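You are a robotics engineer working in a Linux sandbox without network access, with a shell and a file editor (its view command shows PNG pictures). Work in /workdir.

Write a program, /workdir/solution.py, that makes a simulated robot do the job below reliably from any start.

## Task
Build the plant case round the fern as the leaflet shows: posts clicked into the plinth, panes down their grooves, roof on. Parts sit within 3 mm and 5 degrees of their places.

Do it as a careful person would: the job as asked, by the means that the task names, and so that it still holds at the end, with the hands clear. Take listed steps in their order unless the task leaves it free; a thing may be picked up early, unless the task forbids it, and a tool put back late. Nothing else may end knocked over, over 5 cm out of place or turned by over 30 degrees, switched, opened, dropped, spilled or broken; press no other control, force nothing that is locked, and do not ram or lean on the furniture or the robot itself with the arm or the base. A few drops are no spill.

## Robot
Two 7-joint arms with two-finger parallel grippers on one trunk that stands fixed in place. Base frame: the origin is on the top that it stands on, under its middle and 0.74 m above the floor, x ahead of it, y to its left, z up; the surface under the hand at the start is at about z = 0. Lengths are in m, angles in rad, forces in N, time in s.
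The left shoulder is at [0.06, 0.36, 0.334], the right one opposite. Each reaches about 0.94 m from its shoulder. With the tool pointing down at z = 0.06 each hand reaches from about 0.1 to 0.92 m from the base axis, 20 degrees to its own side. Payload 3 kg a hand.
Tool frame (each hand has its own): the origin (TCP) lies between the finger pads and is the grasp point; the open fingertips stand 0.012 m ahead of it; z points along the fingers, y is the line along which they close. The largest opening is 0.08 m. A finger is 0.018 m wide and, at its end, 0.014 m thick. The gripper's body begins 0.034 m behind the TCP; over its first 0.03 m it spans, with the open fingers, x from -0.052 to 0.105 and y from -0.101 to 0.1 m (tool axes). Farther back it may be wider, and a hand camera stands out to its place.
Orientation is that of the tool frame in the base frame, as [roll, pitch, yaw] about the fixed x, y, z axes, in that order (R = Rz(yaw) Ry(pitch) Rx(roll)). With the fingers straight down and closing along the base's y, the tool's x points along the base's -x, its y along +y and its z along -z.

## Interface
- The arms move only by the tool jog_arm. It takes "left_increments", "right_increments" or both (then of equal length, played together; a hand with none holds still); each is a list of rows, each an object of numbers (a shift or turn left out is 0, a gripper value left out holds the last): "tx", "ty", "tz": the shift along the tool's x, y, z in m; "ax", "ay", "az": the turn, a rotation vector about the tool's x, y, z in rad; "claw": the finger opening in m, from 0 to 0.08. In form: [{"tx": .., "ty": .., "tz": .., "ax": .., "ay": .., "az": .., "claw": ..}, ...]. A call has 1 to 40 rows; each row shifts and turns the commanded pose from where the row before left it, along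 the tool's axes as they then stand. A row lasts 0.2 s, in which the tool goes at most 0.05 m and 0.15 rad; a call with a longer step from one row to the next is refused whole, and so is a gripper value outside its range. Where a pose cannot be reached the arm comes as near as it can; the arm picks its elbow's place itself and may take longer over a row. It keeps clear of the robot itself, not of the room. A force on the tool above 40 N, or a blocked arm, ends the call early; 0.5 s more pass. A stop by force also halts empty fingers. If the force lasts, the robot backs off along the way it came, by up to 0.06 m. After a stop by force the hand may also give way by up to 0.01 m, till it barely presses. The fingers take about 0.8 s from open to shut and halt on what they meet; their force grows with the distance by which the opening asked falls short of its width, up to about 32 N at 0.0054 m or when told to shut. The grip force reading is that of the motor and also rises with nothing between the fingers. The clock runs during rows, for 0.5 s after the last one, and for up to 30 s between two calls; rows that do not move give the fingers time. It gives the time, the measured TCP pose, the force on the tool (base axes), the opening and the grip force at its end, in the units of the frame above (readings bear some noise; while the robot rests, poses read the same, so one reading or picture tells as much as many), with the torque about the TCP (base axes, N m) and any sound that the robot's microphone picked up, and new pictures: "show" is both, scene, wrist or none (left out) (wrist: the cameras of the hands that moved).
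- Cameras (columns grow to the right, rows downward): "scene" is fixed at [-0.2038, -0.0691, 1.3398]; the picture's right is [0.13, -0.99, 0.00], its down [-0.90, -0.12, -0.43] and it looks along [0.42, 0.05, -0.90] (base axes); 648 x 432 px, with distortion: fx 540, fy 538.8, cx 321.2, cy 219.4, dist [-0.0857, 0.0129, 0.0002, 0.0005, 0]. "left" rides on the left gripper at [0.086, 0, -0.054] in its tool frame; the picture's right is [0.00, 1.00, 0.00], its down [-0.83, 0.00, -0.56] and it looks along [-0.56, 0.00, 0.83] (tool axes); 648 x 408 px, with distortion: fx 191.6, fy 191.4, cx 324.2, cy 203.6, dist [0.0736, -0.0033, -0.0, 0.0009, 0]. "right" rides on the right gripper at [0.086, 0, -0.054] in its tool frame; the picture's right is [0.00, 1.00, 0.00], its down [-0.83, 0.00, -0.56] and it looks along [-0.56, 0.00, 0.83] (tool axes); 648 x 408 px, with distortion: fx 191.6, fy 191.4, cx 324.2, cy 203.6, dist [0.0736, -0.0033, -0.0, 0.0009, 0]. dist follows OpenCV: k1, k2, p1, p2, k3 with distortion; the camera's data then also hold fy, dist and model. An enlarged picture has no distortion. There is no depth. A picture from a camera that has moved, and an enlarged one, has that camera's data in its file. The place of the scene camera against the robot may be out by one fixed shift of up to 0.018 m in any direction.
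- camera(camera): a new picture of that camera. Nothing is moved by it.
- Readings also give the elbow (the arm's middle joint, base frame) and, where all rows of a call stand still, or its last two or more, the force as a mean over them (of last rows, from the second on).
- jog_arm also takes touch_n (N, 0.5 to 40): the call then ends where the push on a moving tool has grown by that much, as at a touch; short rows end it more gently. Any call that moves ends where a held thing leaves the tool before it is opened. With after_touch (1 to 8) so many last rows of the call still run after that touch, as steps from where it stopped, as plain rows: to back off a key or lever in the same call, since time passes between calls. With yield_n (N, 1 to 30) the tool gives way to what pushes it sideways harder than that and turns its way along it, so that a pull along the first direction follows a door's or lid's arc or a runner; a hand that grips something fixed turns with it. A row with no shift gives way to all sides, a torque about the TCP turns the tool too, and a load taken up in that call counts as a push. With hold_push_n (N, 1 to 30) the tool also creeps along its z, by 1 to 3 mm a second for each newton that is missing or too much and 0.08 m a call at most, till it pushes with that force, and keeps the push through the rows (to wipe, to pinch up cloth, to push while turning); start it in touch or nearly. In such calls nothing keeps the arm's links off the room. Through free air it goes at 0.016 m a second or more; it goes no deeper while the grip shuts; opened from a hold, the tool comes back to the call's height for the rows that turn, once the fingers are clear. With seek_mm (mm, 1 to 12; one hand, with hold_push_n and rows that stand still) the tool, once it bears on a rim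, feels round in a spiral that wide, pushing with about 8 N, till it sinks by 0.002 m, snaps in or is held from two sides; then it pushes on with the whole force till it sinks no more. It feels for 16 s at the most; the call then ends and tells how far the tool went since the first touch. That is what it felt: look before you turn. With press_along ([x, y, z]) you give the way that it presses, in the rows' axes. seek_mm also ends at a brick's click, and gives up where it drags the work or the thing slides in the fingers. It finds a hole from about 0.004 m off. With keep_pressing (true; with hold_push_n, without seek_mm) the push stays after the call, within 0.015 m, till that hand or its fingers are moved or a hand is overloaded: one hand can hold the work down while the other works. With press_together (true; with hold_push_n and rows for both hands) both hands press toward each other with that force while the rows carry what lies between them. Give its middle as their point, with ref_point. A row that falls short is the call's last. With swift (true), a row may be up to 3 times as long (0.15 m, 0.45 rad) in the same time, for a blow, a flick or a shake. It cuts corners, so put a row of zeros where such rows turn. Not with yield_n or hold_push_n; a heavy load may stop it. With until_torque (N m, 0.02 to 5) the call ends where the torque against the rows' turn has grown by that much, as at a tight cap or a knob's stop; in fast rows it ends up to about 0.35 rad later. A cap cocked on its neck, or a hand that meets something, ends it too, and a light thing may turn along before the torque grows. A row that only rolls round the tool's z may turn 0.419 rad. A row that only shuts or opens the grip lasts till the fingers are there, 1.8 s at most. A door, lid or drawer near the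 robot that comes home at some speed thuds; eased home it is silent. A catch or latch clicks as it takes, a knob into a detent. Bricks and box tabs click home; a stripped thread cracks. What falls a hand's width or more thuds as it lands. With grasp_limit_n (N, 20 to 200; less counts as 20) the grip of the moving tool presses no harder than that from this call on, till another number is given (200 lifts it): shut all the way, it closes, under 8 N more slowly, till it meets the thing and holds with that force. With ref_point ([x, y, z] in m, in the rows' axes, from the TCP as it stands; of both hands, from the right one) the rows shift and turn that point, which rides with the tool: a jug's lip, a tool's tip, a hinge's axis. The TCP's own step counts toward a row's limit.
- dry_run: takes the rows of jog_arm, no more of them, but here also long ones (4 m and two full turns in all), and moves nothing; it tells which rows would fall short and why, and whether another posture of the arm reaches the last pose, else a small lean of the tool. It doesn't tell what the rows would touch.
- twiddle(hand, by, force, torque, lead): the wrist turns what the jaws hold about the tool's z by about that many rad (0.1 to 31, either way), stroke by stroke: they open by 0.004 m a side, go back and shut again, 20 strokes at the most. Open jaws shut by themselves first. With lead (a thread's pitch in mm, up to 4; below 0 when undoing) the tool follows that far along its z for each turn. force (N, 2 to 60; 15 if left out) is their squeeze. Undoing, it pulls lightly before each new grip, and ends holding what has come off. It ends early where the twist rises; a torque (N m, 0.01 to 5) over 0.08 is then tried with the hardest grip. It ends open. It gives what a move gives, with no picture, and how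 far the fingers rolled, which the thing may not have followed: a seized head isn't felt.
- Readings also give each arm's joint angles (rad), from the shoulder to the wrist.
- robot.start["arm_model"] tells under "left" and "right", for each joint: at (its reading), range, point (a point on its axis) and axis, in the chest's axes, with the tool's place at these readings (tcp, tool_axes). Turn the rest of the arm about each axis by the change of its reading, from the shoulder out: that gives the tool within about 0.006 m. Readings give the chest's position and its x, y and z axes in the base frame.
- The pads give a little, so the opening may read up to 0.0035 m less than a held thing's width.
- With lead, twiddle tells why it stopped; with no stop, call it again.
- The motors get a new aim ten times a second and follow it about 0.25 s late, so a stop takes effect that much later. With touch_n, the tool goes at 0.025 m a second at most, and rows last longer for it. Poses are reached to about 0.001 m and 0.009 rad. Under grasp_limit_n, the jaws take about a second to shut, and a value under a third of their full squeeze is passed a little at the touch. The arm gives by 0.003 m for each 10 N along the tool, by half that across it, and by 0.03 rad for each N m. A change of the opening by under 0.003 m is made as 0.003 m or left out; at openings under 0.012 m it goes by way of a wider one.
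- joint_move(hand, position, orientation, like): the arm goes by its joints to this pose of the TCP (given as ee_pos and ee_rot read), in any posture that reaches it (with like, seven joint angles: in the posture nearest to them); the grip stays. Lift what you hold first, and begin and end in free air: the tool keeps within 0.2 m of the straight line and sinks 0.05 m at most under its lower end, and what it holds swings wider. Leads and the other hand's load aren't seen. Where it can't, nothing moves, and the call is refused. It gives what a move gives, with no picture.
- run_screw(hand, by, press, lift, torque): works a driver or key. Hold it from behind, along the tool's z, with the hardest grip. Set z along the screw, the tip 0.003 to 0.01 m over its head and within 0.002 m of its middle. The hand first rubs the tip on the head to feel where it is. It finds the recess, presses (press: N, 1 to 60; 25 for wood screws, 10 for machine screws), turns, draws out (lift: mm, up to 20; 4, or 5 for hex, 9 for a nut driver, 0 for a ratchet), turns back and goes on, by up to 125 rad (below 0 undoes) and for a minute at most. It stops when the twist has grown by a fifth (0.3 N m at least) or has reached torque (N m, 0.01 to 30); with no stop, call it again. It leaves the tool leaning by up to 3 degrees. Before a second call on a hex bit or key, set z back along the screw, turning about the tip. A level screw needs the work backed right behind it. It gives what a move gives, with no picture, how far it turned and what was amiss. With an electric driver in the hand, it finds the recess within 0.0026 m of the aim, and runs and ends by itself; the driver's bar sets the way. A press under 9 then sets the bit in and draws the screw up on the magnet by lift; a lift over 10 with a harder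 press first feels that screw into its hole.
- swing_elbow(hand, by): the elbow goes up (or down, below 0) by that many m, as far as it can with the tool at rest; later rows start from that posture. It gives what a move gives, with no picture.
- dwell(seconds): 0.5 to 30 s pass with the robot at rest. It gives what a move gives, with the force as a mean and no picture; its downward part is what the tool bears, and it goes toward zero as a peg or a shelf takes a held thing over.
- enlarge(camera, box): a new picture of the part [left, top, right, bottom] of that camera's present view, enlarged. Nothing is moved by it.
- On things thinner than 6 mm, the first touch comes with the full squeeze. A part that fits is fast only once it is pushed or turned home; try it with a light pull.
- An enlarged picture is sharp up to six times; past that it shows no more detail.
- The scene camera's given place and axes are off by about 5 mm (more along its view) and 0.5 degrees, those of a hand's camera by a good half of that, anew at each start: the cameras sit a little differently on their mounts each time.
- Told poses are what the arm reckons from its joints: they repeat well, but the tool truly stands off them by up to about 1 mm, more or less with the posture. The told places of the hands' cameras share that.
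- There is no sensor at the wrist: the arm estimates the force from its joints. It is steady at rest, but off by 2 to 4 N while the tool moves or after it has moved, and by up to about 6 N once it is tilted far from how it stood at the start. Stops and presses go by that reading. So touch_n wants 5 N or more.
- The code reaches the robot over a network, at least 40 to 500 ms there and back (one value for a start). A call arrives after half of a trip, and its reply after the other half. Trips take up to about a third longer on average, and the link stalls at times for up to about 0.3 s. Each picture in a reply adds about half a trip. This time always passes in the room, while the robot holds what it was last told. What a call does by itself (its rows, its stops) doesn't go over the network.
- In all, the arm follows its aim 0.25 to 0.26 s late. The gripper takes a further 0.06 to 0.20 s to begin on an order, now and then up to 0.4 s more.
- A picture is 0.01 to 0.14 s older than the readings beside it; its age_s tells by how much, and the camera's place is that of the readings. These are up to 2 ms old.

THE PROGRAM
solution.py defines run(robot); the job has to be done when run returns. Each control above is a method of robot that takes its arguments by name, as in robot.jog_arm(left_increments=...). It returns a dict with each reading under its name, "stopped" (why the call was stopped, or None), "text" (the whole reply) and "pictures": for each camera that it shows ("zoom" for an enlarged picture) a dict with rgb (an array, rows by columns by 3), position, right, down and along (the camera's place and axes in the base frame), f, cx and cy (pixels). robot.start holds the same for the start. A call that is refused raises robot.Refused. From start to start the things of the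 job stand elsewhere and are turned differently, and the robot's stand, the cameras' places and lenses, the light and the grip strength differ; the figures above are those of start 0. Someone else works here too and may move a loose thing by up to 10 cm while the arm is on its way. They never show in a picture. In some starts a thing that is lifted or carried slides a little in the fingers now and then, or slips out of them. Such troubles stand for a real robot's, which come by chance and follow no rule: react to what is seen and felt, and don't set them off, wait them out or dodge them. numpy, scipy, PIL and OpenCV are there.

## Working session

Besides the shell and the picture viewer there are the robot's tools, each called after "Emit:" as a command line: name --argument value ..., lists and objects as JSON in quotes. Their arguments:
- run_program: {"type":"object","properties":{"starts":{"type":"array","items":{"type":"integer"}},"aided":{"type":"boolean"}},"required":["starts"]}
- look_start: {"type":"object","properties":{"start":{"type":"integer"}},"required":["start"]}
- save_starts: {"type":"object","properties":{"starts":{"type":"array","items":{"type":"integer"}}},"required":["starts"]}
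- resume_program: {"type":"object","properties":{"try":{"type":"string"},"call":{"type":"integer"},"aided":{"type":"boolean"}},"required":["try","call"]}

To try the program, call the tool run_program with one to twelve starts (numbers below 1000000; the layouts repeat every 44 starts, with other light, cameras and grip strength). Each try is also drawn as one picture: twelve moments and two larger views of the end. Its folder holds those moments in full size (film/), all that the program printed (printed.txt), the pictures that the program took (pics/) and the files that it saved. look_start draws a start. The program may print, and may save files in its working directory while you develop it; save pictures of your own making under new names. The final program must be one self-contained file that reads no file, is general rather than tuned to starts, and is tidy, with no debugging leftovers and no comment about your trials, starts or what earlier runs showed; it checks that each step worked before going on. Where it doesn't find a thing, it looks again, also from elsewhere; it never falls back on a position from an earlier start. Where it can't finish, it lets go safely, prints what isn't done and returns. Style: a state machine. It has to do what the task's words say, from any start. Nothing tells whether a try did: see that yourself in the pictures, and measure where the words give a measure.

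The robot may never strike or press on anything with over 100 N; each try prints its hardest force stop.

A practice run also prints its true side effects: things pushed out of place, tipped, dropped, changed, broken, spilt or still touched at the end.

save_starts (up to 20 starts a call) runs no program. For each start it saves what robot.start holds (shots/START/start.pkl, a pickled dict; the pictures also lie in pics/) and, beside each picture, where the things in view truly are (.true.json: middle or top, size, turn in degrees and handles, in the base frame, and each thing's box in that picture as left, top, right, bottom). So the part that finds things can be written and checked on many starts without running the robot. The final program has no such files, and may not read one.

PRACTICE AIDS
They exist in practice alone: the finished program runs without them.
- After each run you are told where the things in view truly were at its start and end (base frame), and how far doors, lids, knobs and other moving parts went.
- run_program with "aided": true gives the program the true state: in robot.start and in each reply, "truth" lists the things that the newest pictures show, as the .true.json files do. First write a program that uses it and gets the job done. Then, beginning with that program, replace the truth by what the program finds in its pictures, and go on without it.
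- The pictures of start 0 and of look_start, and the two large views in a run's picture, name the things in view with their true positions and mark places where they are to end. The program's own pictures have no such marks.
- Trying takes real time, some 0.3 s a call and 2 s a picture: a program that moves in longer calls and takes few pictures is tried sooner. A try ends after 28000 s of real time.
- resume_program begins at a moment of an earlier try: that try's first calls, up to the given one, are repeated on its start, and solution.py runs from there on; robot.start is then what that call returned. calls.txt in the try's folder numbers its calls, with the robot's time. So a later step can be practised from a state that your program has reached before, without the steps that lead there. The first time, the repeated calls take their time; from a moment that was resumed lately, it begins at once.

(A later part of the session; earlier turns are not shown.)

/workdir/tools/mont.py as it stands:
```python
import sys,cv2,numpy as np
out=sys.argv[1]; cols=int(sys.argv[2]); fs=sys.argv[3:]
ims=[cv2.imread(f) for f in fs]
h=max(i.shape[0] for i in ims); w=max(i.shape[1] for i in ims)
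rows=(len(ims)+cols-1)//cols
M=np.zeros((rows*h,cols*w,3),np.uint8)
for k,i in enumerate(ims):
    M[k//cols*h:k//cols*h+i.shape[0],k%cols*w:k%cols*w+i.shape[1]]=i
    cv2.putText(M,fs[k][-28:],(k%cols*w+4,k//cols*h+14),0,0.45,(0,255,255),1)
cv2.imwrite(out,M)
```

Emit:
run_program --starts '[2024,2025,2026,2027,2028,2029,2030,2031,2032,2033,2034,2056]' --aided false

```text
start 2024: the program ran to its end; ended at 603 s after 340 calls; force stops 0; side effects: none; picture: runs/039_start2024/film.png
truly, at the start (base frame, m): slate plinth middle [0.354, -0.064, 0.015], turned -99.0 degrees; potted button fern middle [0.302, -0.24, 0.06], turned -35.0 degrees; long pane middle [0.488, -0.375, 0.075], turned -90.0 degrees; short pane middle [0.323, -0.375, 0.075], turned -90.0 degrees; short pane middle [0.378, -0.375, 0.075], turned -90.0 degrees; long pane middle [0.433, -0.375, 0.075], turned -90.0 degrees; hipped roof middle [0.471, 0.279, 0.047], turned -99.0 degrees; corner post middle [0.247, 0.349, 0.087], turned -93.0 degrees; corner post middle [0.243, 0.28, 0.087], turned -93.0 degrees; corner post middle [0.239, 0.21, 0.087], turned -93.0 degrees; corner post middle [0.235, 0.14, 0.087], turned -93.0 degrees; right case parts board middle [0.37, -0.375, 0.019], turned -90.0 degrees; case leaflet middle [0.64, -0.07, 0.133], turned -90.0 degrees; potted snake plant middle [0.653, 0.485, 0.289], turned 90.0 degrees; left case parts board middle [0.346, 0.238, 0.014], turned -93.0 degrees
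truly, at the end (base frame, m): slate plinth middle [0.354, -0.064, 0.015], turned -99.0 degrees; potted button fern middle [0.354, -0.064, 0.073], turned -29.0 degrees; long pane middle [0.295, -0.055, 0.088], turned -98.0 degrees; short pane middle [0.343, -0.143, 0.088], turned -9.0 degrees; short pane middle [0.366, 0.014, 0.088], turned -9.0 degrees; long pane middle [0.413, -0.073, 0.088], turned 82.0 degrees; hipped roof middle [0.354, -0.064, 0.188], turned -98.0 degrees; corner post middle [0.283, -0.134, 0.082], turned 81.0 degrees; corner post middle [0.307, 0.024, 0.082], turned 172.0 degrees; corner post middle [0.425, 0.006, 0.082], turned 172.0 degrees; corner post middle [0.401, -0.152, 0.082], turned -99.0 degrees
take: the roof did not come up
the case is built

start 2025: the program ran to its end; ended at 581 s after 328 calls; force stops 0; side effects: none; picture: runs/039_start2025/film.png
truly, at the start (base frame, m): slate plinth middle [0.385, -0.036, 0.015], turned 32.0 degrees; potted button fern middle [0.14, -0.202, 0.027], turned -103.0 degrees; long pane middle [0.488, -0.325, 0.075], turned -90.0 degrees; short pane middle [0.323, -0.325, 0.075], turned -90.0 degrees; short pane middle [0.378, -0.325, 0.075], turned -90.0 degrees; long pane middle [0.433, -0.325, 0.075], turned -90.0 degrees; hipped roof middle [0.407, 0.324, 0.047], turned -18.0 degrees; corner post middle [0.258, 0.394, 0.087], turned -95.0 degrees; corner post middle [0.252, 0.324, 0.087], turned -95.0 degrees; corner post middle [0.247, 0.254, 0.087], turned -95.0 degrees; corner post middle [0.241, 0.184, 0.087], turned -95.0 degrees; case leaflet middle [0.64, -0.02, 0.133], turned -90.0 degrees; left case parts board middle [0.354, 0.281, 0.014],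 turned -95.0 degrees; potted snake plant middle [0.653, 0.535, 0.289], turned 90.0 degrees; right case parts board middle [0.37, -0.325, 0.019], turned -90.0 degrees
truly, at the end (base frame, m): slate plinth middle [0.385, -0.036, 0.015], turned 33.0 degrees; potted button fern middle [0.386, -0.036, 0.073], turned 30.0 degrees; long pane middle [0.418, -0.087, 0.088], turned 32.0 degrees; short pane middle [0.453, 0.006, 0.088], turned -58.0 degrees; short pane middle [0.318, -0.08, 0.088], turned -58.0 degrees; long pane middle [0.353, 0.014, 0.088], turned 32.0 degrees; hipped roof middle [0.386, -0.037, 0.188], turned -147.0 degrees; corner post middle [0.286, -0.029, 0.082], turned -148.0 degrees; corner post middle [0.35, -0.13, 0.082], turned -58.0 degrees; corner post middle [0.485, -0.044, 0.082], turned -57.0 degrees; corner post middle [0.42, 0.057, 0.082], turned -148.0 degrees
the fern is laid aside for a new grip
the case is built

start 2026: the program ran to its end; ended at 628 s after 342 calls; force stops 0; side effects: none; picture: runs/039_start2026/film.png
truly, at the start (base frame, m): slate plinth middle [0.355, -0.043, 0.015], turned 179.0 degrees; potted button fern middle [0.234, -0.143, 0.027], turned 14.0 degrees; long pane middle [0.488, -0.375, 0.075], turned -90.0 degrees; short pane middle [0.323, -0.375, 0.075], turned -90.0 degrees; short pane middle [0.378, -0.375, 0.075], turned -90.0 degrees; long pane middle [0.433, -0.375, 0.075], turned -90.0 degrees; hipped roof middle [0.358, 0.301, 0.047], turned -89.0 degrees; corner post middle [0.239, 0.341, 0.087], turned -85.0 degrees; corner post middle [0.246, 0.271, 0.087], turned -85.0 degrees; corner post middle [0.252, 0.201, 0.087], turned -85.0 degrees; corner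 post middle [0.258, 0.132, 0.087], turned -85.0 degrees; left case parts board middle [0.353, 0.245, 0.014], turned -85.0 degrees; case leaflet middle [0.644, -0.074, 0.133], turned -89.0 degrees; right case parts board middle [0.37, -0.375, 0.019], turned -90.0 degrees; potted snake plant middle [0.653, 0.485, 0.289], turned 90.0 degrees
truly, at the end (base frame, m): slate plinth middle [0.355, -0.044, 0.015], turned 179.0 degrees; potted button fern middle [0.355, -0.043, 0.073], turned -67.0 degrees; long pane middle [0.357, 0.016, 0.088], turned -2.0 degrees; short pane middle [0.436, -0.046, 0.088], turned -92.0 degrees; short pane middle [0.275, -0.042, 0.088], turned -91.0 degrees; long pane middle [0.354, -0.104, 0.088], turned -2.0 degrees; hipped roof middle [0.355, -0.043, 0.188], turned -1.0 degrees; corner post middle [0.277, 0.018, 0.082], turned -1.0 degrees; corner post middle [0.437, 0.015, 0.082], turned 88.0 degrees; corner post middle [0.274, -0.102, 0.082], turned -1.0 degrees; corner post middle [0.434, -0.105, 0.082], turned -2.0 degrees
carry_over: the left arm was stopped on its way
the case is built

start 2027: the program ran to its end; ended at 877 s after 454 calls; force stops 0; side effects: none; picture: runs/039_start2027/film.png
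truly, at the start (base frame, m): slate plinth middle [0.302, -0.061, 0.015], turned -53.0 degrees; potted button fern middle [0.248, -0.253, 0.06], turned 179.0 degrees; long pane middle [0.488, -0.375, 0.075], turned -90.0 degrees; short pane middle [0.323, -0.375, 0.075], turned -90.0 degrees; short pane middle [0.378, -0.375, 0.075], turned -90.0 degrees; long pane middle [0.433, -0.375, 0.075], turned -90.0 degrees; hipped roof middle [0.416, 0.293, 0.047], turned -105.0 degrees; corner post middle [0.242, 0.349, 0.087], turned -88.0 degrees; corner post middle [0.244, 0.279, 0.087], turned -88.0 degrees; corner post middle [0.246, 0.21, 0.087], turned -88.0 degrees; corner post middle [0.248, 0.14, 0.087], turned -88.0 degrees; case leaflet middle [0.64, -0.07, 0.133], turned -90.0 degrees; right case parts board middle [0.37, -0.375, 0.019], turned -90.0 degrees; potted snake plant middle [0.653, 0.485, 0.289], turned 90.0 degrees; left case parts board middle [0.35, 0.248, 0.014], turned -88.0 degrees
truly, at the end (base frame, m): slate plinth middle [0.302, -0.06, 0.015], turned -53.0 degrees; potted button fern middle [0.301, -0.059, 0.073], turned 122.0 degrees; long pane middle [0.35, -0.024, 0.088], turned -53.0 degrees; short pane middle [0.323, -0.375, 0.075], turned -90.0 degrees; short pane middle [0.378, -0.375, 0.075], turned -90.0 degrees; long pane middle [0.382, -0.193, 0.02], turned -105.0 degrees; hipped roof middle [0.416, 0.293, 0.047], turned -105.0 degrees; corner post middle [0.302, -0.16, 0.082], turned -143.0 degrees; corner post middle [0.206, -0.032, 0.082], turned 37.0 degrees; corner post middle [0.302, 0.04, 0.082], turned -143.0 degrees; corner post middle [0.398, -0.088, 0.082], turned -143.0 degrees
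truly, parts that move: brown carton right top flap turns from 90 (shut) to 0 (open) degrees: -0 at the start, -0 to -0 on the way, -0 at the end
carry_over: the right arm was stopped on its way
approach: no long pane is to be seen
approach: no long pane is to be seen
approach: no long pane is to be seen
approach: no long pane is to be seen
approach: no long pane is to be seen
approach: no long pane is to be seen
approach: no long pane is to be seen
approach: no long pane is to be seen
approach: no long pane is to be seen
approach: no long pane is to be seen
approach: no long pane is to be seen
not done: long pane, short pane, short pane, roof

start 2028: the program ran to its end; ended at 571 s after 326 calls; force stops 0; side effects: none; picture: runs/039_start2028/film.png
truly, at the start (base frame, m): slate plinth middle [0.361, 0.068, 0.015], turned -86.0 degrees; potted button fern middle [0.214, -0.196, 0.06], turned 16.0 degrees; long pane middle [0.488, -0.225, 0.075], turned -90.0 degrees; short pane middle [0.323, -0.225, 0.075], turned -90.0 degrees; short pane middle [0.378, -0.225, 0.075], turned -90.0 degrees; long pane middle [0.433, -0.225, 0.075], turned -90.0 degrees; hipped roof middle [0.396, 0.32, 0.047], turned -97.0 degrees; corner post middle [0.257, 0.505, 0.087], turned -89.0 degrees; corner post middle [0.258, 0.435, 0.087], turned -89.0 degrees; corner post middle [0.259, 0.365, 0.087], turned -89.0 degrees; corner post middle [0.26, 0.295, 0.087], turned -89.0 degrees; potted snake plant middle [0.653, 0.635, 0.289], turned 90.0 degrees; case leaflet middle [0.64, 0.08, 0.133], turned -90.0 degrees; left case parts board middle [0.364, 0.402, 0.014], turned -89.0 degrees; yellow cloth middle [0.448, 0.698, 0.025], its own corners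 [[0.516, 0.762, 0.001], [0.461, 0.678, 0.001], [0.366, 0.566, 0.001], [0.409, 0.791, 0.004]], 25% lying open; right case parts board middle [0.37, -0.225, 0.019], turned -90.0 degrees
truly, at the end (base frame, m): slate plinth middle [0.361, 0.068, 0.015], turned -85.0 degrees; potted button fern middle [0.362, 0.068, 0.073], turned 6.0 degrees; long pane middle [0.422, 0.073, 0.088], turned -86.0 degrees; short pane middle [0.368, -0.012, 0.088], turned 4.0 degrees; short pane middle [0.356, 0.148, 0.088], turned 4.0 degrees; long pane middle [0.302, 0.064, 0.088], turned -85.0 degrees; hipped roof middle [0.362, 0.069, 0.188], turned -85.0 degrees; corner post middle [0.427, -0.007, 0.082], turned -85.0 degrees; corner post middle [0.295, 0.143, 0.082], turned -176.0 degrees; corner post middle [0.308, -0.016, 0.082], turned 95.0 degrees; corner post middle [0.415, 0.153, 0.082], turned -175.0 degrees
truly, parts that move: brown carton right top flap turns from 90 (shut) to 0 (open) degrees: -0 at the start, -0 to -0 on the way, -0 at the end
survey: some part is not to be seen
the case is built

start 2029: the program ran to its end; ended at 625 s after 366 calls; force stops 0; side effects: none; picture: runs/039_start2029/film.png
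truly, at the start (base frame, m): slate plinth middle [0.323, -0.029, 0.015], turned -27.0 degrees; potted button fern middle [0.143, -0.195, 0.051], turned 11.0 degrees; long pane middle [0.489, -0.325, 0.075], turned -90.0 degrees; short pane middle [0.324, -0.325, 0.075], turned -90.0 degrees; short pane middle [0.379, -0.325, 0.075], turned -90.0 degrees; long pane middle [0.434, -0.325, 0.075], turned -90.0 degrees; hipped roof middle [0.402, 0.321, 0.047], turned -126.0 degrees; corner post middle [0.248, 0.388, 0.087], turned -90.0 degrees; corner post middle [0.248, 0.318, 0.087], turned -90.0 degrees; corner post middle [0.248, 0.248, 0.087], turned -90.0 degrees; corner post middle [0.248, 0.178, 0.087], turned -90.0 degrees; left case parts board middle [0.353, 0.283, 0.014], turned -90.0 degrees; case leaflet middle [0.646, 0.002, 0.133], turned -90.0 degrees; potted snake plant middle [0.652, 0.535, 0.289], turned 90.0 degrees; right case parts board middle [0.37, -0.325, 0.019], turned -90.0 degrees; yellow cloth middle [0.447, 0.598, 0.025], its own corners [[0.515, 0.663, 0.001], [0.461, 0.578, 0.001], [0.366, 0.466, 0.001], [0.409, 0.691, 0.004]], 25% lying open
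truly, at the end (base frame, m): slate plinth middle [0.323, -0.029, 0.015], turned -27.0 degrees; potted button fern middle [0.324, -0.029, 0.073], turned 28.0 degrees; long pane middle [0.349, 0.024, 0.088], turned -27.0 degrees; short pane middle [0.394, -0.067, 0.088], turned -117.0 degrees; short pane middle [0.252, 0.006, 0.088], turned -117.0 degrees; long pane middle [0.295, -0.084, 0.088], turned -27.0 degrees; hipped roof middle [0.324, -0.029, 0.188], turned 153.0 degrees; corner post middle [0.421, -0.012, 0.082], turned -27.0 degrees; corner post middle [0.224, -0.047, 0.082], turned 153.0 degrees; corner post middle [0.279, 0.06, 0.082], turned -117.0 degrees; corner post middle [0.367, -0.119, 0.082], turned -27.0 degrees
take: the post did not come up
the case is built

start 2030: the program ran to its end; ended at 655 s after 359 calls; force stops 0; side effects: none; picture: runs/039_start2030/film.png
truly, at the start (base frame, m): slate plinth middle [0.394, -0.068, 0.015], turned 173.0 degrees; potted button fern middle [0.158, -0.23, 0.027], turned 75.0 degrees; long pane middle [0.489, -0.375, 0.075], turned -90.0 degrees; short pane middle [0.324, -0.375, 0.075], turned -90.0 degrees; short pane middle [0.379, -0.375, 0.075], turned -90.0 degrees; long pane middle [0.434, -0.375, 0.075], turned -90.0 degrees; hipped roof middle [0.378, 0.175, 0.047], turned 169.0 degrees; corner post middle [0.238, 0.338, 0.087], turned -87.0 degrees; corner post middle [0.241, 0.269, 0.087], turned -87.0 degrees; corner post middle [0.244, 0.199, 0.087], turned -87.0 degrees; corner post middle [0.248, 0.129, 0.087], turned -87.0 degrees; right case parts board middle [0.37, -0.375, 0.019], turned -90.0 degrees; case leaflet middle [0.648, -0.089,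 0.133], turned -90.0 degrees; potted snake plant middle [0.652, 0.485, 0.289], turned 90.0 degrees; left case parts board middle [0.348, 0.238, 0.014], turned -87.0 degrees
truly, at the end (base frame, m): slate plinth middle [0.394, -0.069, 0.015], turned 173.0 degrees; potted button fern middle [0.394, -0.069, 0.073], turned 42.0 degrees; long pane middle [0.387, -0.128, 0.088], turned -6.0 degrees; short pane middle [0.474, -0.078, 0.088], turned -97.0 degrees; short pane middle [0.315, -0.06, 0.088], turned -96.0 degrees; long pane middle [0.401, -0.008, 0.088], turned -7.0 degrees; hipped roof middle [0.394, -0.069, 0.188], turned 173.0 degrees; corner post middle [0.307, -0.119, 0.082], turned 174.0 degrees; corner post middle [0.321, 0.0, 0.082], turned 173.0 degrees; corner post middle [0.48, -0.018, 0.082], turned -96.0 degrees; corner post middle [0.466, -0.137, 0.082], turned -6.0 degrees
the fern is laid aside for a new grip
the case is built

start 2031: the program ran to its end; ended at 562 s after 350 calls; force stops 0; side effects: none; picture: runs/039_start2031/film.png
truly, at the start (base frame, m): slate plinth middle [0.389, -0.081, 0.015], turned 164.0 degrees; potted button fern middle [0.152, -0.202, 0.027], turned -90.0 degrees; long pane middle [0.489, -0.375, 0.075], turned -90.0 degrees; short pane middle [0.324, -0.375, 0.075], turned -90.0 degrees; short pane middle [0.379, -0.375, 0.075], turned -90.0 degrees; long pane middle [0.434, -0.375, 0.075], turned -90.0 degrees; hipped roof middle [0.393, 0.287, 0.047], turned 1.0 degrees; corner post middle [0.251, 0.348, 0.087], turned -93.0 degrees; corner post middle [0.247, 0.278, 0.087], turned -93.0 degrees; corner post middle [0.243, 0.208, 0.087], turned -93.0 degrees; corner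 post middle [0.24, 0.139, 0.087], turned -93.0 degrees; right case parts board middle [0.37, -0.375, 0.019], turned -90.0 degrees; potted snake plant middle [0.652, 0.485, 0.289], turned 90.0 degrees; case leaflet middle [0.64, -0.07, 0.133], turned -90.0 degrees; left case parts board middle [0.35, 0.238, 0.014], turned -93.0 degrees
truly, at the end (base frame, m): slate plinth middle [0.388, -0.081, 0.015], turned 164.0 degrees; potted button fern middle [0.388, -0.079, 0.073], turned 25.0 degrees; long pane middle [0.406, -0.023, 0.088], turned -16.0 degrees; short pane middle [0.465, -0.104, 0.088], turned -106.0 degrees; short pane middle [0.311, -0.058, 0.088], turned -106.0 degrees; long pane middle [0.372, -0.138, 0.088], turned -16.0 degrees; hipped roof middle [0.388, -0.081, 0.188], turned -17.0 degrees; corner post middle [0.295, -0.115, 0.082], turned 163.0 degrees; corner post middle [0.329, 0.0, 0.082], turned 163.0 degrees; corner post middle [0.482, -0.046, 0.082], turned -106.0 degrees; corner post middle [0.448, -0.161, 0.082], turned 163.0 degrees
truly, parts that move: brown carton right top flap turns from 90 (shut) to 0 (open) degrees: -0 at the start, -0 to -0 on the way, -0 at the end
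the fern is laid aside for a new grip
the case is built

start 2032: the program ran to its end; ended at 511 s after 325 calls; force stops 0; side effects: none; picture: runs/039_start2032/film.png
truly, at the start (base frame, m): slate plinth middle [0.381, -0.018, 0.015], turned -64.0 degrees; potted button fern middle [0.117, -0.23, 0.051], turned 69.0 degrees; long pane middle [0.488, -0.325, 0.075], turned -90.0 degrees; short pane middle [0.323, -0.325, 0.075], turned -90.0 degrees; short pane middle [0.378, -0.325, 0.075], turned -90.0 degrees; long pane middle [0.433, -0.325, 0.075], turned -90.0 degrees; hipped roof middle [0.398, 0.346, 0.047], turned 174.0 degrees; corner post middle [0.24, 0.386, 0.087], turned -87.0 degrees; corner post middle [0.244, 0.316, 0.087], turned -87.0 degrees; corner post middle [0.248, 0.247, 0.087], turned -87.0 degrees; corner post middle [0.252, 0.177, 0.087], turned -87.0 degrees; case leaflet middle [0.64, -0.02, 0.133], turned -90.0 degrees; potted snake plant middle [0.653, 0.535, 0.289], turned 90.0 degrees; right case parts board middle [0.37, -0.325, 0.019], turned -90.0 degrees; left case parts board middle [0.351, 0.287, 0.014], turned -87.0 degrees
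truly, at the end (base frame, m): slate plinth middle [0.381, -0.018, 0.015], turned -64.0 degrees; potted button fern middle [0.38, -0.018, 0.073], turned 80.0 degrees; long pane middle [0.435, 0.008, 0.088], turned -64.0 degrees; short pane middle [0.416, -0.09, 0.088], turned -154.0 degrees; short pane middle [0.346, 0.054, 0.088], turned 26.0 degrees; long pane middle [0.327, -0.044, 0.088], turned -64.0 degrees; hipped roof middle [0.382, -0.018, 0.188], turned 116.0 degrees; corner post middle [0.362, -0.116, 0.082], turned 116.0 degrees; corner post middle [0.292, 0.027, 0.082], turned -64.0 degrees; corner post middle [0.4, 0.08, 0.082], turned -154.0 degrees; corner post middle [0.47, -0.064, 0.082], turned -154.0 degrees
the case is built

start 2033: the program ran to its end; ended at 529 s after 310 calls; force stops 0; side effects: none; picture: runs/039_start2033/film.png
truly, at the start (base frame, m): slate plinth middle [0.415, -0.031, 0.015], turned -99.0 degrees; potted button fern middle [0.247, -0.181, 0.06], turned 180.0 degrees; long pane middle [0.489, -0.325, 0.075], turned -90.0 degrees; short pane middle [0.324, -0.325, 0.075], turned -90.0 degrees; short pane middle [0.379, -0.325, 0.075], turned -90.0 degrees; long pane middle [0.434, -0.325, 0.075], turned -90.0 degrees; hipped roof middle [0.391, 0.251, 0.047], turned -102.0 degrees; corner post middle [0.25, 0.391, 0.087], turned -88.0 degrees; corner post middle [0.252, 0.321, 0.087], turned -88.0 degrees; corner post middle [0.254, 0.251, 0.087], turned -88.0 degrees; corner post middle [0.256, 0.181, 0.087], turned -88.0 degrees; case leaflet middle [0.642, 0.065, 0.133], turned -91.0 degrees; left case parts board middle [0.358, 0.289, 0.014], turned -88.0 degrees; right case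 parts board middle [0.37, -0.325, 0.019], turned -90.0 degrees; potted snake plant middle [0.652, 0.535, 0.289], turned 90.0 degrees
truly, at the end (base frame, m): slate plinth middle [0.414, -0.031, 0.015], turned -99.0 degrees; potted button fern middle [0.413, -0.03, 0.073], turned -174.0 degrees; long pane middle [0.474, -0.04, 0.088], turned -99.0 degrees; short pane middle [0.402, -0.11, 0.088], turned -9.0 degrees; short pane middle [0.427, 0.049, 0.088], turned -9.0 degrees; long pane middle [0.355, -0.022, 0.088], turned -98.0 degrees; hipped roof middle [0.414, -0.031, 0.188], turned -99.0 degrees; corner post middle [0.367, 0.057, 0.082], turned 81.0 degrees; corner post middle [0.343, -0.101, 0.082], turned 81.0 degrees; corner post middle [0.486, 0.039, 0.082], turned -99.0 degrees; corner post middle [0.461, -0.119, 0.082], turned -98.0 degrees
the case is built

start 2034: the program ran to its end; ended at 1060 s after 660 calls; force stops 1, the hardest at 40 N; side effects: none; picture: runs/039_start2034/film.png
truly, at the start (base frame, m): slate plinth middle [0.353, -0.077, 0.015], turned -122.0 degrees; potted button fern middle [0.228, -0.268, 0.06], turned 27.0 degrees; long pane middle [0.488, -0.375, 0.075], turned -90.0 degrees; short pane middle [0.323, -0.375, 0.075], turned -90.0 degrees; short pane middle [0.378, -0.375, 0.075], turned -90.0 degrees; long pane middle [0.433, -0.375, 0.075], turned -90.0 degrees; hipped roof middle [0.434, 0.287, 0.047], turned -11.0 degrees; corner post middle [0.249, 0.348, 0.087], turned -88.0 degrees; corner post middle [0.251, 0.278, 0.087], turned -88.0 degrees; corner post middle [0.254, 0.208, 0.087], turned -88.0 degrees; corner post middle [0.256, 0.138, 0.087], turned -88.0 degrees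; case leaflet middle [0.645, -0.073, 0.133], turned -89.0 degrees; right case parts board middle [0.37, -0.375, 0.019], turned -90.0 degrees; left case parts board middle [0.357, 0.247, 0.014], turned -88.0 degrees; potted snake plant middle [0.653, 0.485, 0.289], turned 90.0 degrees
truly, at the end (base frame, m): slate plinth middle [0.353, -0.077, 0.015], turned -121.0 degrees; potted button fern middle [0.354, -0.077, 0.073], turned 10.0 degrees; long pane middle [0.346, -0.589, 0.008], turned 92.0 degrees; short pane middle [0.324, -0.375, 0.075], turned -90.0 degrees; short pane middle [0.379, -0.375, 0.075], turned -90.0 degrees; long pane middle [0.405, -0.109, 0.088], turned 58.0 degrees; hipped roof middle [0.434, 0.287, 0.047], turned -11.0 degrees; corner post middle [0.261, -0.114, 0.082], turned 58.0 degrees; corner post middle [0.344, 0.023, 0.082], turned 149.0 degrees; corner post middle [0.446, -0.04, 0.082], turned -31.0 degrees; corner post middle [0.363, -0.176, 0.082], turned -122.0 degrees
the long pane has shifted in the fingers
regrip: the long pane does not stand on its edge
the long pane has shifted in the fingers
regrip: the long pane does not stand on its edge
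the long pane has shifted in the fingers
take: the hand met something at the long pane
approach: no long pane is to be seen
approach: no long pane is to be seen
approach: no long pane is to be seen
approach: no long pane is to be seen
approach: no long pane is to be seen
approach: no long pane is to be seen
approach: no long pane is to be seen
approach: no long pane is to be seen
approach: no long pane is to be seen
approach: no long pane is to be seen
approach: no long pane is to be seen
approach: no long pane is to be seen
not done: long pane, short pane, short pane, roof

start 2056: the program ran to its end; ended at 564 s after 331 calls; force stops 0; side effects: none; picture: runs/039_start2056/film.png
truly, at the start (base frame, m): slate plinth middle [0.3, 0.015, 0.015], turned -55.0 degrees; potted button fern middle [0.148, -0.224, 0.051], turned 60.0 degrees; long pane middle [0.488, -0.275, 0.075], turned -90.0 degrees; short pane middle [0.323, -0.275, 0.075], turned -90.0 degrees; short pane middle [0.378, -0.275, 0.075], turned -90.0 degrees; long pane middle [0.433, -0.275, 0.075], turned -90.0 degrees; hipped roof middle [0.427, 0.357, 0.047], turned -89.0 degrees; corner post middle [0.238, 0.437, 0.087], turned -88.0 degrees; corner post middle [0.241, 0.367, 0.087], turned -88.0 degrees; corner post middle [0.243, 0.297, 0.087], turned -88.0 degrees; corner post middle [0.245, 0.227, 0.087], turned -88.0 degrees; case leaflet middle [0.643, 0.055, 0.133], turned -91.0 degrees; left case parts board middle [0.347, 0.336, 0.014], turned -88.0 degrees; potted snake plant middle [0.653, 0.585, 0.289], turned 90.0 degrees; right case parts board middle [0.37, -0.275, 0.019], turned -90.0 degrees; yellow cloth middle [0.448, 0.648, 0.025], its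 own corners [[0.516, 0.712, 0.001], [0.461, 0.628, 0.001], [0.366, 0.516, 0.001], [0.409, 0.741, 0.004]], 25% lying open
truly, at the end (base frame, m): slate plinth middle [0.3, 0.014, 0.015], turned -55.0 degrees; potted button fern middle [0.3, 0.014, 0.073], turned 50.0 degrees; long pane middle [0.25, -0.019, 0.088], turned -56.0 degrees; short pane middle [0.345, -0.051, 0.088], turned -145.0 degrees; short pane middle [0.255, 0.081, 0.088], turned 35.0 degrees; long pane middle [0.349, 0.048, 0.088], turned -55.0 degrees; hipped roof middle [0.301, 0.014, 0.188], turned -55.0 degrees; corner post middle [0.296, -0.086, 0.082], turned 125.0 degrees; corner post middle [0.205, 0.046, 0.082], turned -145.0 degrees; corner post middle [0.395, -0.017, 0.082], turned -56.0 degrees; corner post middle [0.304, 0.114, 0.082], turned -145.0 degrees
the case is built
```

```bash
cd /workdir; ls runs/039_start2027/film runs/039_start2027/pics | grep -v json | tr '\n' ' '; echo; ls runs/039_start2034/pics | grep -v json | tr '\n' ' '
```

```text
runs/039_start2027/film: 00_0s.png 01_41s.png 02_67s.png 03_113s.png 04_159s.png 05_197s.png 06_277s.png 07_353s.png 08_483s.png 09_670s.png 10_750s.png 11_877s.png  runs/039_start2027/pics: 000_left.png 000_right.png 000_scene.png 006_left.png 008_left.png 011_left.png 015_right.png 017_right.png 020_right.png 023_zoom.png 025_zoom.png 028_zoom.png 035_zoom.png 038_zoom.png 041_zoom.png 051_zoom.png 060_zoom.png 063_zoom.png 067_zoom.png 078_zoom.png 080_zoom.png 081_zoom.png 089_zoom.png 097_zoom.png 102_zoom.png 103_zoom.png 115_zoom.png 116_zoom.png 128_zoom.png 129_zoom.png 136_zoom.png 143_zoom.png 147_zoom.png 148_zoom.png 160_zoom.png 161_zoom.png 164_zoom.png 171_zoom.png 175_zoom.png 176_zoom.png 183_zoom.png 184_zoom.png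 188_zoom.png 195_zoom.png 198_right.png 199_zoom.png 210_zoom.png 211_zoom.png 215_zoom.png 217_zoom.png 225_zoom.png 228_right.png 229_zoom.png 237_zoom.png 243_zoom.png 244_zoom.png 248_zoom.png 250_zoom.png 261_left.png 263_left.png 265_left.png 268_left.png 272_right.png 274_right.png 276_right.png 278_right.png 285_left.png 287_left.png 289_left.png 291_left.png 295_right.png 298_right.png 300_right.png 302_right.png 307_left.png 309_left.png 311_left.png 314_left.png 318_right.png 320_right.png 322_right.png 324_right.png 329_left.png 332_left.png 334_left.png 338_right.png 340_right.png 342_right.png 344_right.png 351_left.png 353_left.png 355_left.png 357_left.png 361_right.png 363_right.png 365_right.png 367_right.png 373_left.png 376_left.png 378_left.png 380_left.png 384_right.png 386_right.png 388_right.png 390_right.png 397_left.png 399_left.png 401_left.png 403_left.png 407_right.png 409_right.png 411_right.png 413_right.png 420_left.png 422_left.png 424_left.png 426_left.png 430_right.png 432_right.png 434_right.png 436_right.png 442_left.png 444_left.png 446_left.png 448_left.png 452_right.png 454_right.png 456_right.png 458_right.png 464_left.png 466_left.png 468_left.png 470_left.png 474_right.png 476_right.png 478_right.png 480_right.png 487_left.png 489_left.png 491_left.png 493_left.png 497_right.png 499_right.png 501_right.png 503_right.png 
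000_left.png 000_right.png 000_scene.png 006_left.png 008_left.png 011_left.png 015_right.png 017_right.png 019_right.png 022_zoom.png 024_zoom.png 027_zoom.png 033_zoom.png 036_zoom.png 038_zoom.png 047_zoom.png 056_zoom.png 059_zoom.png 063_zoom.png 071_zoom.png 073_zoom.png 074_zoom.png 082_zoom.png 090_zoom.png 094_left.png 095_zoom.png 103_zoom.png 104_zoom.png 107_zoom.png 115_zoom.png 118_left.png 119_zoom.png 131_zoom.png 132_zoom.png 139_zoom.png 146_zoom.png 150_right.png 151_zoom.png 159_zoom.png 160_zoom.png 167_zoom.png 175_zoom.png 179_left.png 180_zoom.png 192_left.png 193_zoom.png 203_zoom.png 204_zoom.png 211_zoom.png 213_zoom.png 221_right.png 224_right.png 225_zoom.png 228_right.png 229_zoom.png 235_zoom.png 240_right.png 241_zoom.png 249_right.png 260_right.png 261_zoom.png 265_right.png 266_zoom.png 269_right.png 270_zoom.png 274_right.png 279_right.png 280_zoom.png 284_right.png 285_zoom.png 292_right.png 334_left.png 337_left.png 339_left.png 341_left.png 344_right.png 378_left.png 380_left.png 382_left.png 384_left.png 388_right.png 420_zoom.png 422_zoom.png 424_zoom.png 432_left.png 434_left.png 436_left.png 439_left.png 443_right.png 445_right.png 447_right.png 449_right.png 453_zoom.png 455_zoom.png 463_right.png 466_right.png 467_zoom.png 474_zoom.png 479_zoom.png 480_zoom.png 485_left.png 487_left.png 489_left.png 491_left.png 495_right.png 497_right.png 499_right.png 501_right.png 505_left.png 507_left.png 509_left.png 511_left.png 516_right.png 518_right.png 520_right.png 522_right.png 526_left.png 528_left.png 530_left.png 532_left.png 536_right.png 538_right.png 540_right.png 542_right.png 548_left.png 550_left.png 552_left.png 554_left.png 558_right.png 560_right.png 562_right.png 564_right.png 568_left.png 570_left.png 572_left.png 575_left.png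 579_right.png 581_right.png 583_right.png 585_right.png 590_left.png 592_left.png 594_left.png 596_left.png 600_right.png 602_right.png 604_right.png 607_right.png 611_left.png 613_left.png 615_left.png 617_left.png 621_right.png 623_right.png 625_right.png 627_right.png 631_left.png 634_left.png 637_left.png 639_left.png 643_right.png 645_right.png 647_right.png 649_right.png 654_left.png 656_left.png 658_left.png 660_left.png 664_right.png 666_right.png 668_right.png 670_right.png 675_left.png 677_left.png 679_left.png 681_left.png 685_right.png 687_right.png 689_right.png 691_right.png 696_left.png 698_left.png 700_left.png 702_left.png 706_right.png 708_right.png 710_right.png 713_right.png 
```

View /workdir/runs/039_start2027/film.png

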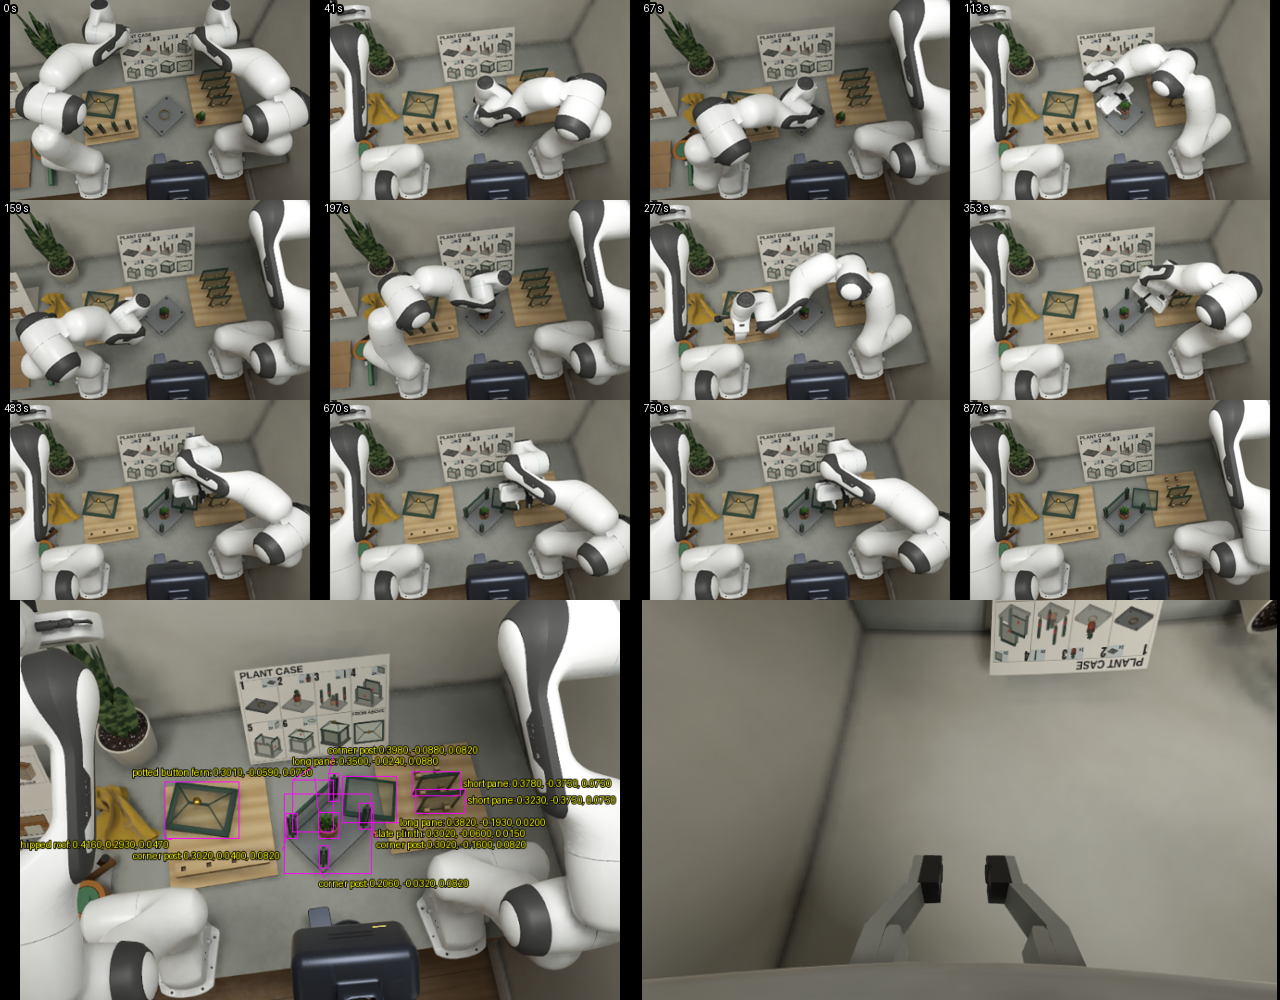

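View /workdir/runs/039_start2034/film.png

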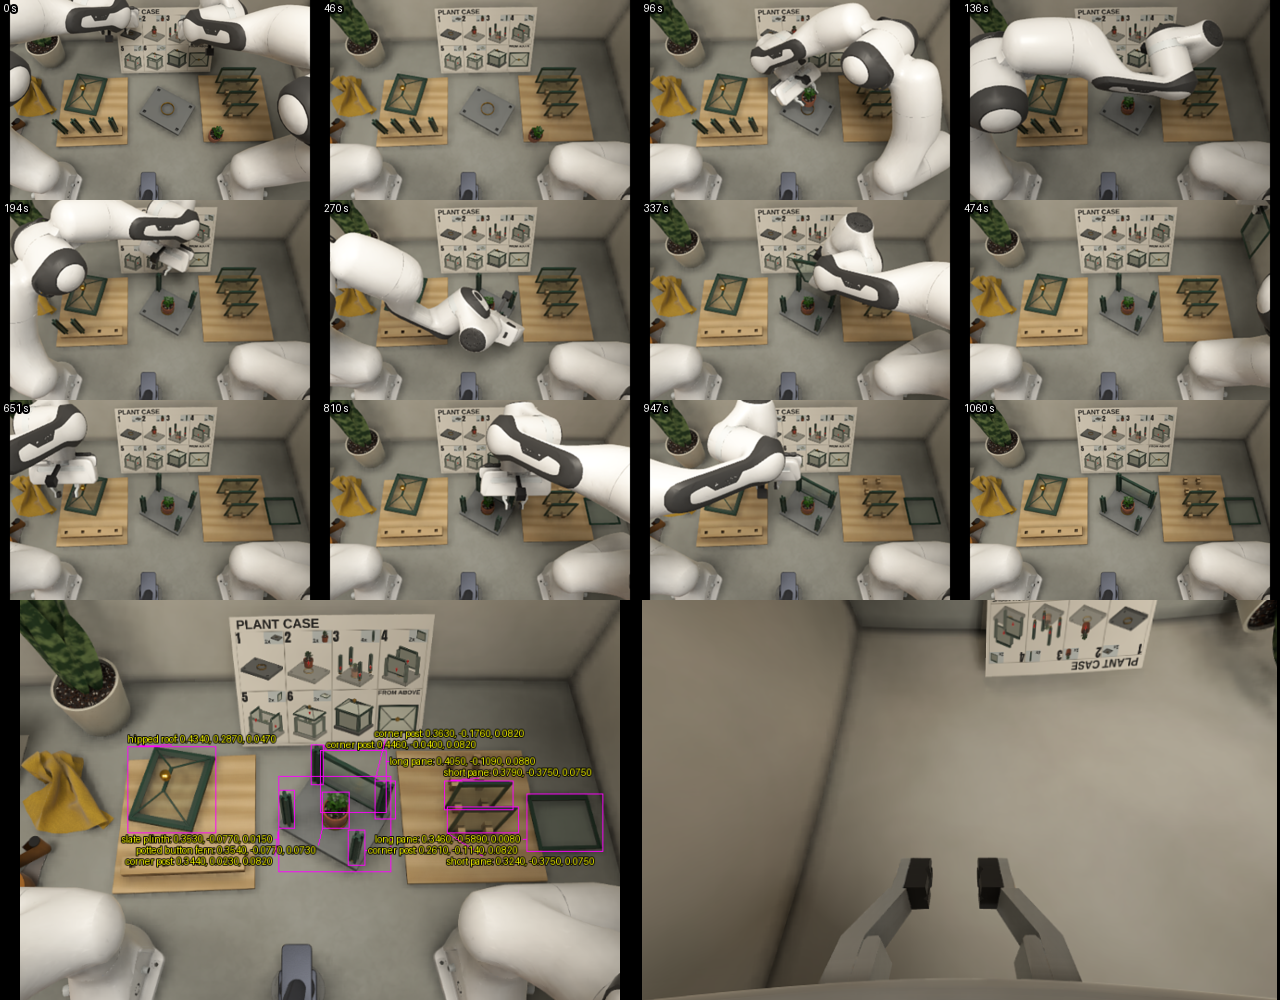

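```bash
cd /workdir && P=runs/039_start2034/pics; python3 tools/mont.py view/m.png 3 $P/240_right.png $P/241_zoom.png $P/249_right.png $P/260_right.png $P/261_zoom.png $P/265_right.png $P/269_right.png $P/274_right.png $P/279_right.png $P/284_right.png $P/285_zoom.png $P/292_right.png; sed -n 205,330p runs/039_start2034/calls.txt | awk '{printf "%s %s %s | ", $1,$2,$4}'; echo; echo; sed -n 215,245p runs/039_start2027/calls.txt | awk '{printf "%s %s %s | ", $1,$2,$4}'
```

```text
205 348.5 jog_arm | 206 348.6 camera | 207 349.3 enlarge | 208 351.1 jog_arm | 209 352.8 jog_arm | 210 353.7 jog_arm | 211 354.5 jog_arm | 212 355.4 jog_arm | 213 357.4 jog_arm | 214 357.6 camera | 215 359.2 jog_arm | 216 360.4 jog_arm | 217 361.8 jog_arm | 218 363.0 jog_arm | 219 364.2 jog_arm | 220 365.6 jog_arm | 221 368.1 jog_arm | 222 370.3 jog_arm | 223 371.3 jog_arm | 224 372.1 jog_arm | 225 372.3 camera | 226 373.0 enlarge | 227 374.5 jog_arm | 228 375.4 jog_arm | 229 375.5 camera | 230 376.3 enlarge | 231 377.8 jog_arm | 232 378.7 jog_arm | 233 378.8 camera | 234 379.6 enlarge | 235 381.3 jog_arm | 236 382.8 jog_arm | 237 384.9 jog_arm | 238 385.1 camera | 239 388.1 jog_arm | 240 390.5 jog_arm | 241 391.6 jog_arm | 242 392.4 jog_arm | 243 392.6 camera | 244 393.3 enlarge | 245 394.7 jog_arm | 246 395.6 jog_arm | 247 395.7 camera | 248 396.4 enlarge | 249 398.0 jog_arm | 250 399.5 jog_arm | 251 400.3 jog_arm | 252 401.2 jog_arm | 253 402.1 jog_arm | 254 404.4 jog_arm | 255 404.5 camera | 256 406.4 jog_arm | 257 407.7 jog_arm | 258 408.8 jog_arm | 259 410.1 jog_arm | 260 411.5 jog_arm | 261 412.6 jog_arm | 262 415.1 jog_arm | 263 417.3 jog_arm | 264 421.2 jog_arm | 265 424.4 joint_move | 266 425.8 joint_move | 267 428.0 jog_arm | 268 429.6 jog_arm | 269 430.7 jog_arm | 270 432.3 jog_arm |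 271 433.5 jog_arm | 272 435.3 jog_arm | 273 436.5 jog_arm | 274 438.1 jog_arm | 275 439.2 jog_arm | 276 441.1 jog_arm | 277 442.4 jog_arm | 278 444.2 jog_arm | 279 446.3 jog_arm | 280 448.0 jog_arm | 281 449.1 jog_arm | 282 450.9 jog_arm | 283 452.1 jog_arm | 284 453.8 jog_arm | 285 454.9 jog_arm | 286 456.7 jog_arm | 287 457.9 jog_arm | 288 459.4 jog_arm | 289 460.6 jog_arm | 290 462.3 jog_arm | 291 474.3 jog_arm | 292 476.7 joint_move | 293 479.7 joint_move | 294 479.9 camera | 295 481.6 joint_move | 296 483.1 joint_move | 297 483.2 camera | 298 485.4 joint_move | 299 485.5 camera | 300 487.1 joint_move | 301 487.2 camera | 302 491.5 joint_move | 303 494.5 joint_move | 304 494.7 camera | 305 499.4 jog_arm | 306 502.4 joint_move | 307 503.8 joint_move | 308 507.7 jog_arm | 309 509.3 jog_arm | 310 510.4 jog_arm | 311 511.9 jog_arm | 312 513.0 jog_arm | 313 514.6 jog_arm | 314 515.8 jog_arm | 315 517.4 jog_arm | 316 518.5 jog_arm | 317 520.0 jog_arm | 318 521.2 jog_arm | 319 522.8 jog_arm | 320 523.9 jog_arm | 321 525.5 jog_arm | 322 526.7 jog_arm | 323 528.3 jog_arm | 324 529.5 jog_arm | 325 531.1 jog_arm | 326 532.3 jog_arm | 327 534.2 jog_arm | 328 535.3 jog_arm | 329 537.1 jog_arm | 330 538.3 jog_arm | 

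215 435.9 jog_arm | 216 437.9 joint_move | 217 439.3 jog_arm | 218 444.2 jog_arm | 219 447.5 joint_move | 220 450.9 joint_move | 221 451.5 camera | 222 453.9 joint_move | 223 454.3 camera | 224 456.3 joint_move | 225 456.9 camera | 226 459.0 joint_move | 227 459.5 camera | 228 461.5 joint_move | 229 464.1 joint_move | 230 466.6 joint_move | 231 467.1 camera | 232 469.5 joint_move | 233 470.0 camera | 234 472.1 joint_move | 235 472.7 camera | 236 474.8 joint_move | 237 475.2 camera | 238 482.3 jog_arm | 239 483.4 jog_arm | 240 485.4 joint_move | 241 487.4 joint_move | 242 490.7 joint_move | 243 491.1 camera | 244 493.8 joint_move | 245 494.2 camera | 
```

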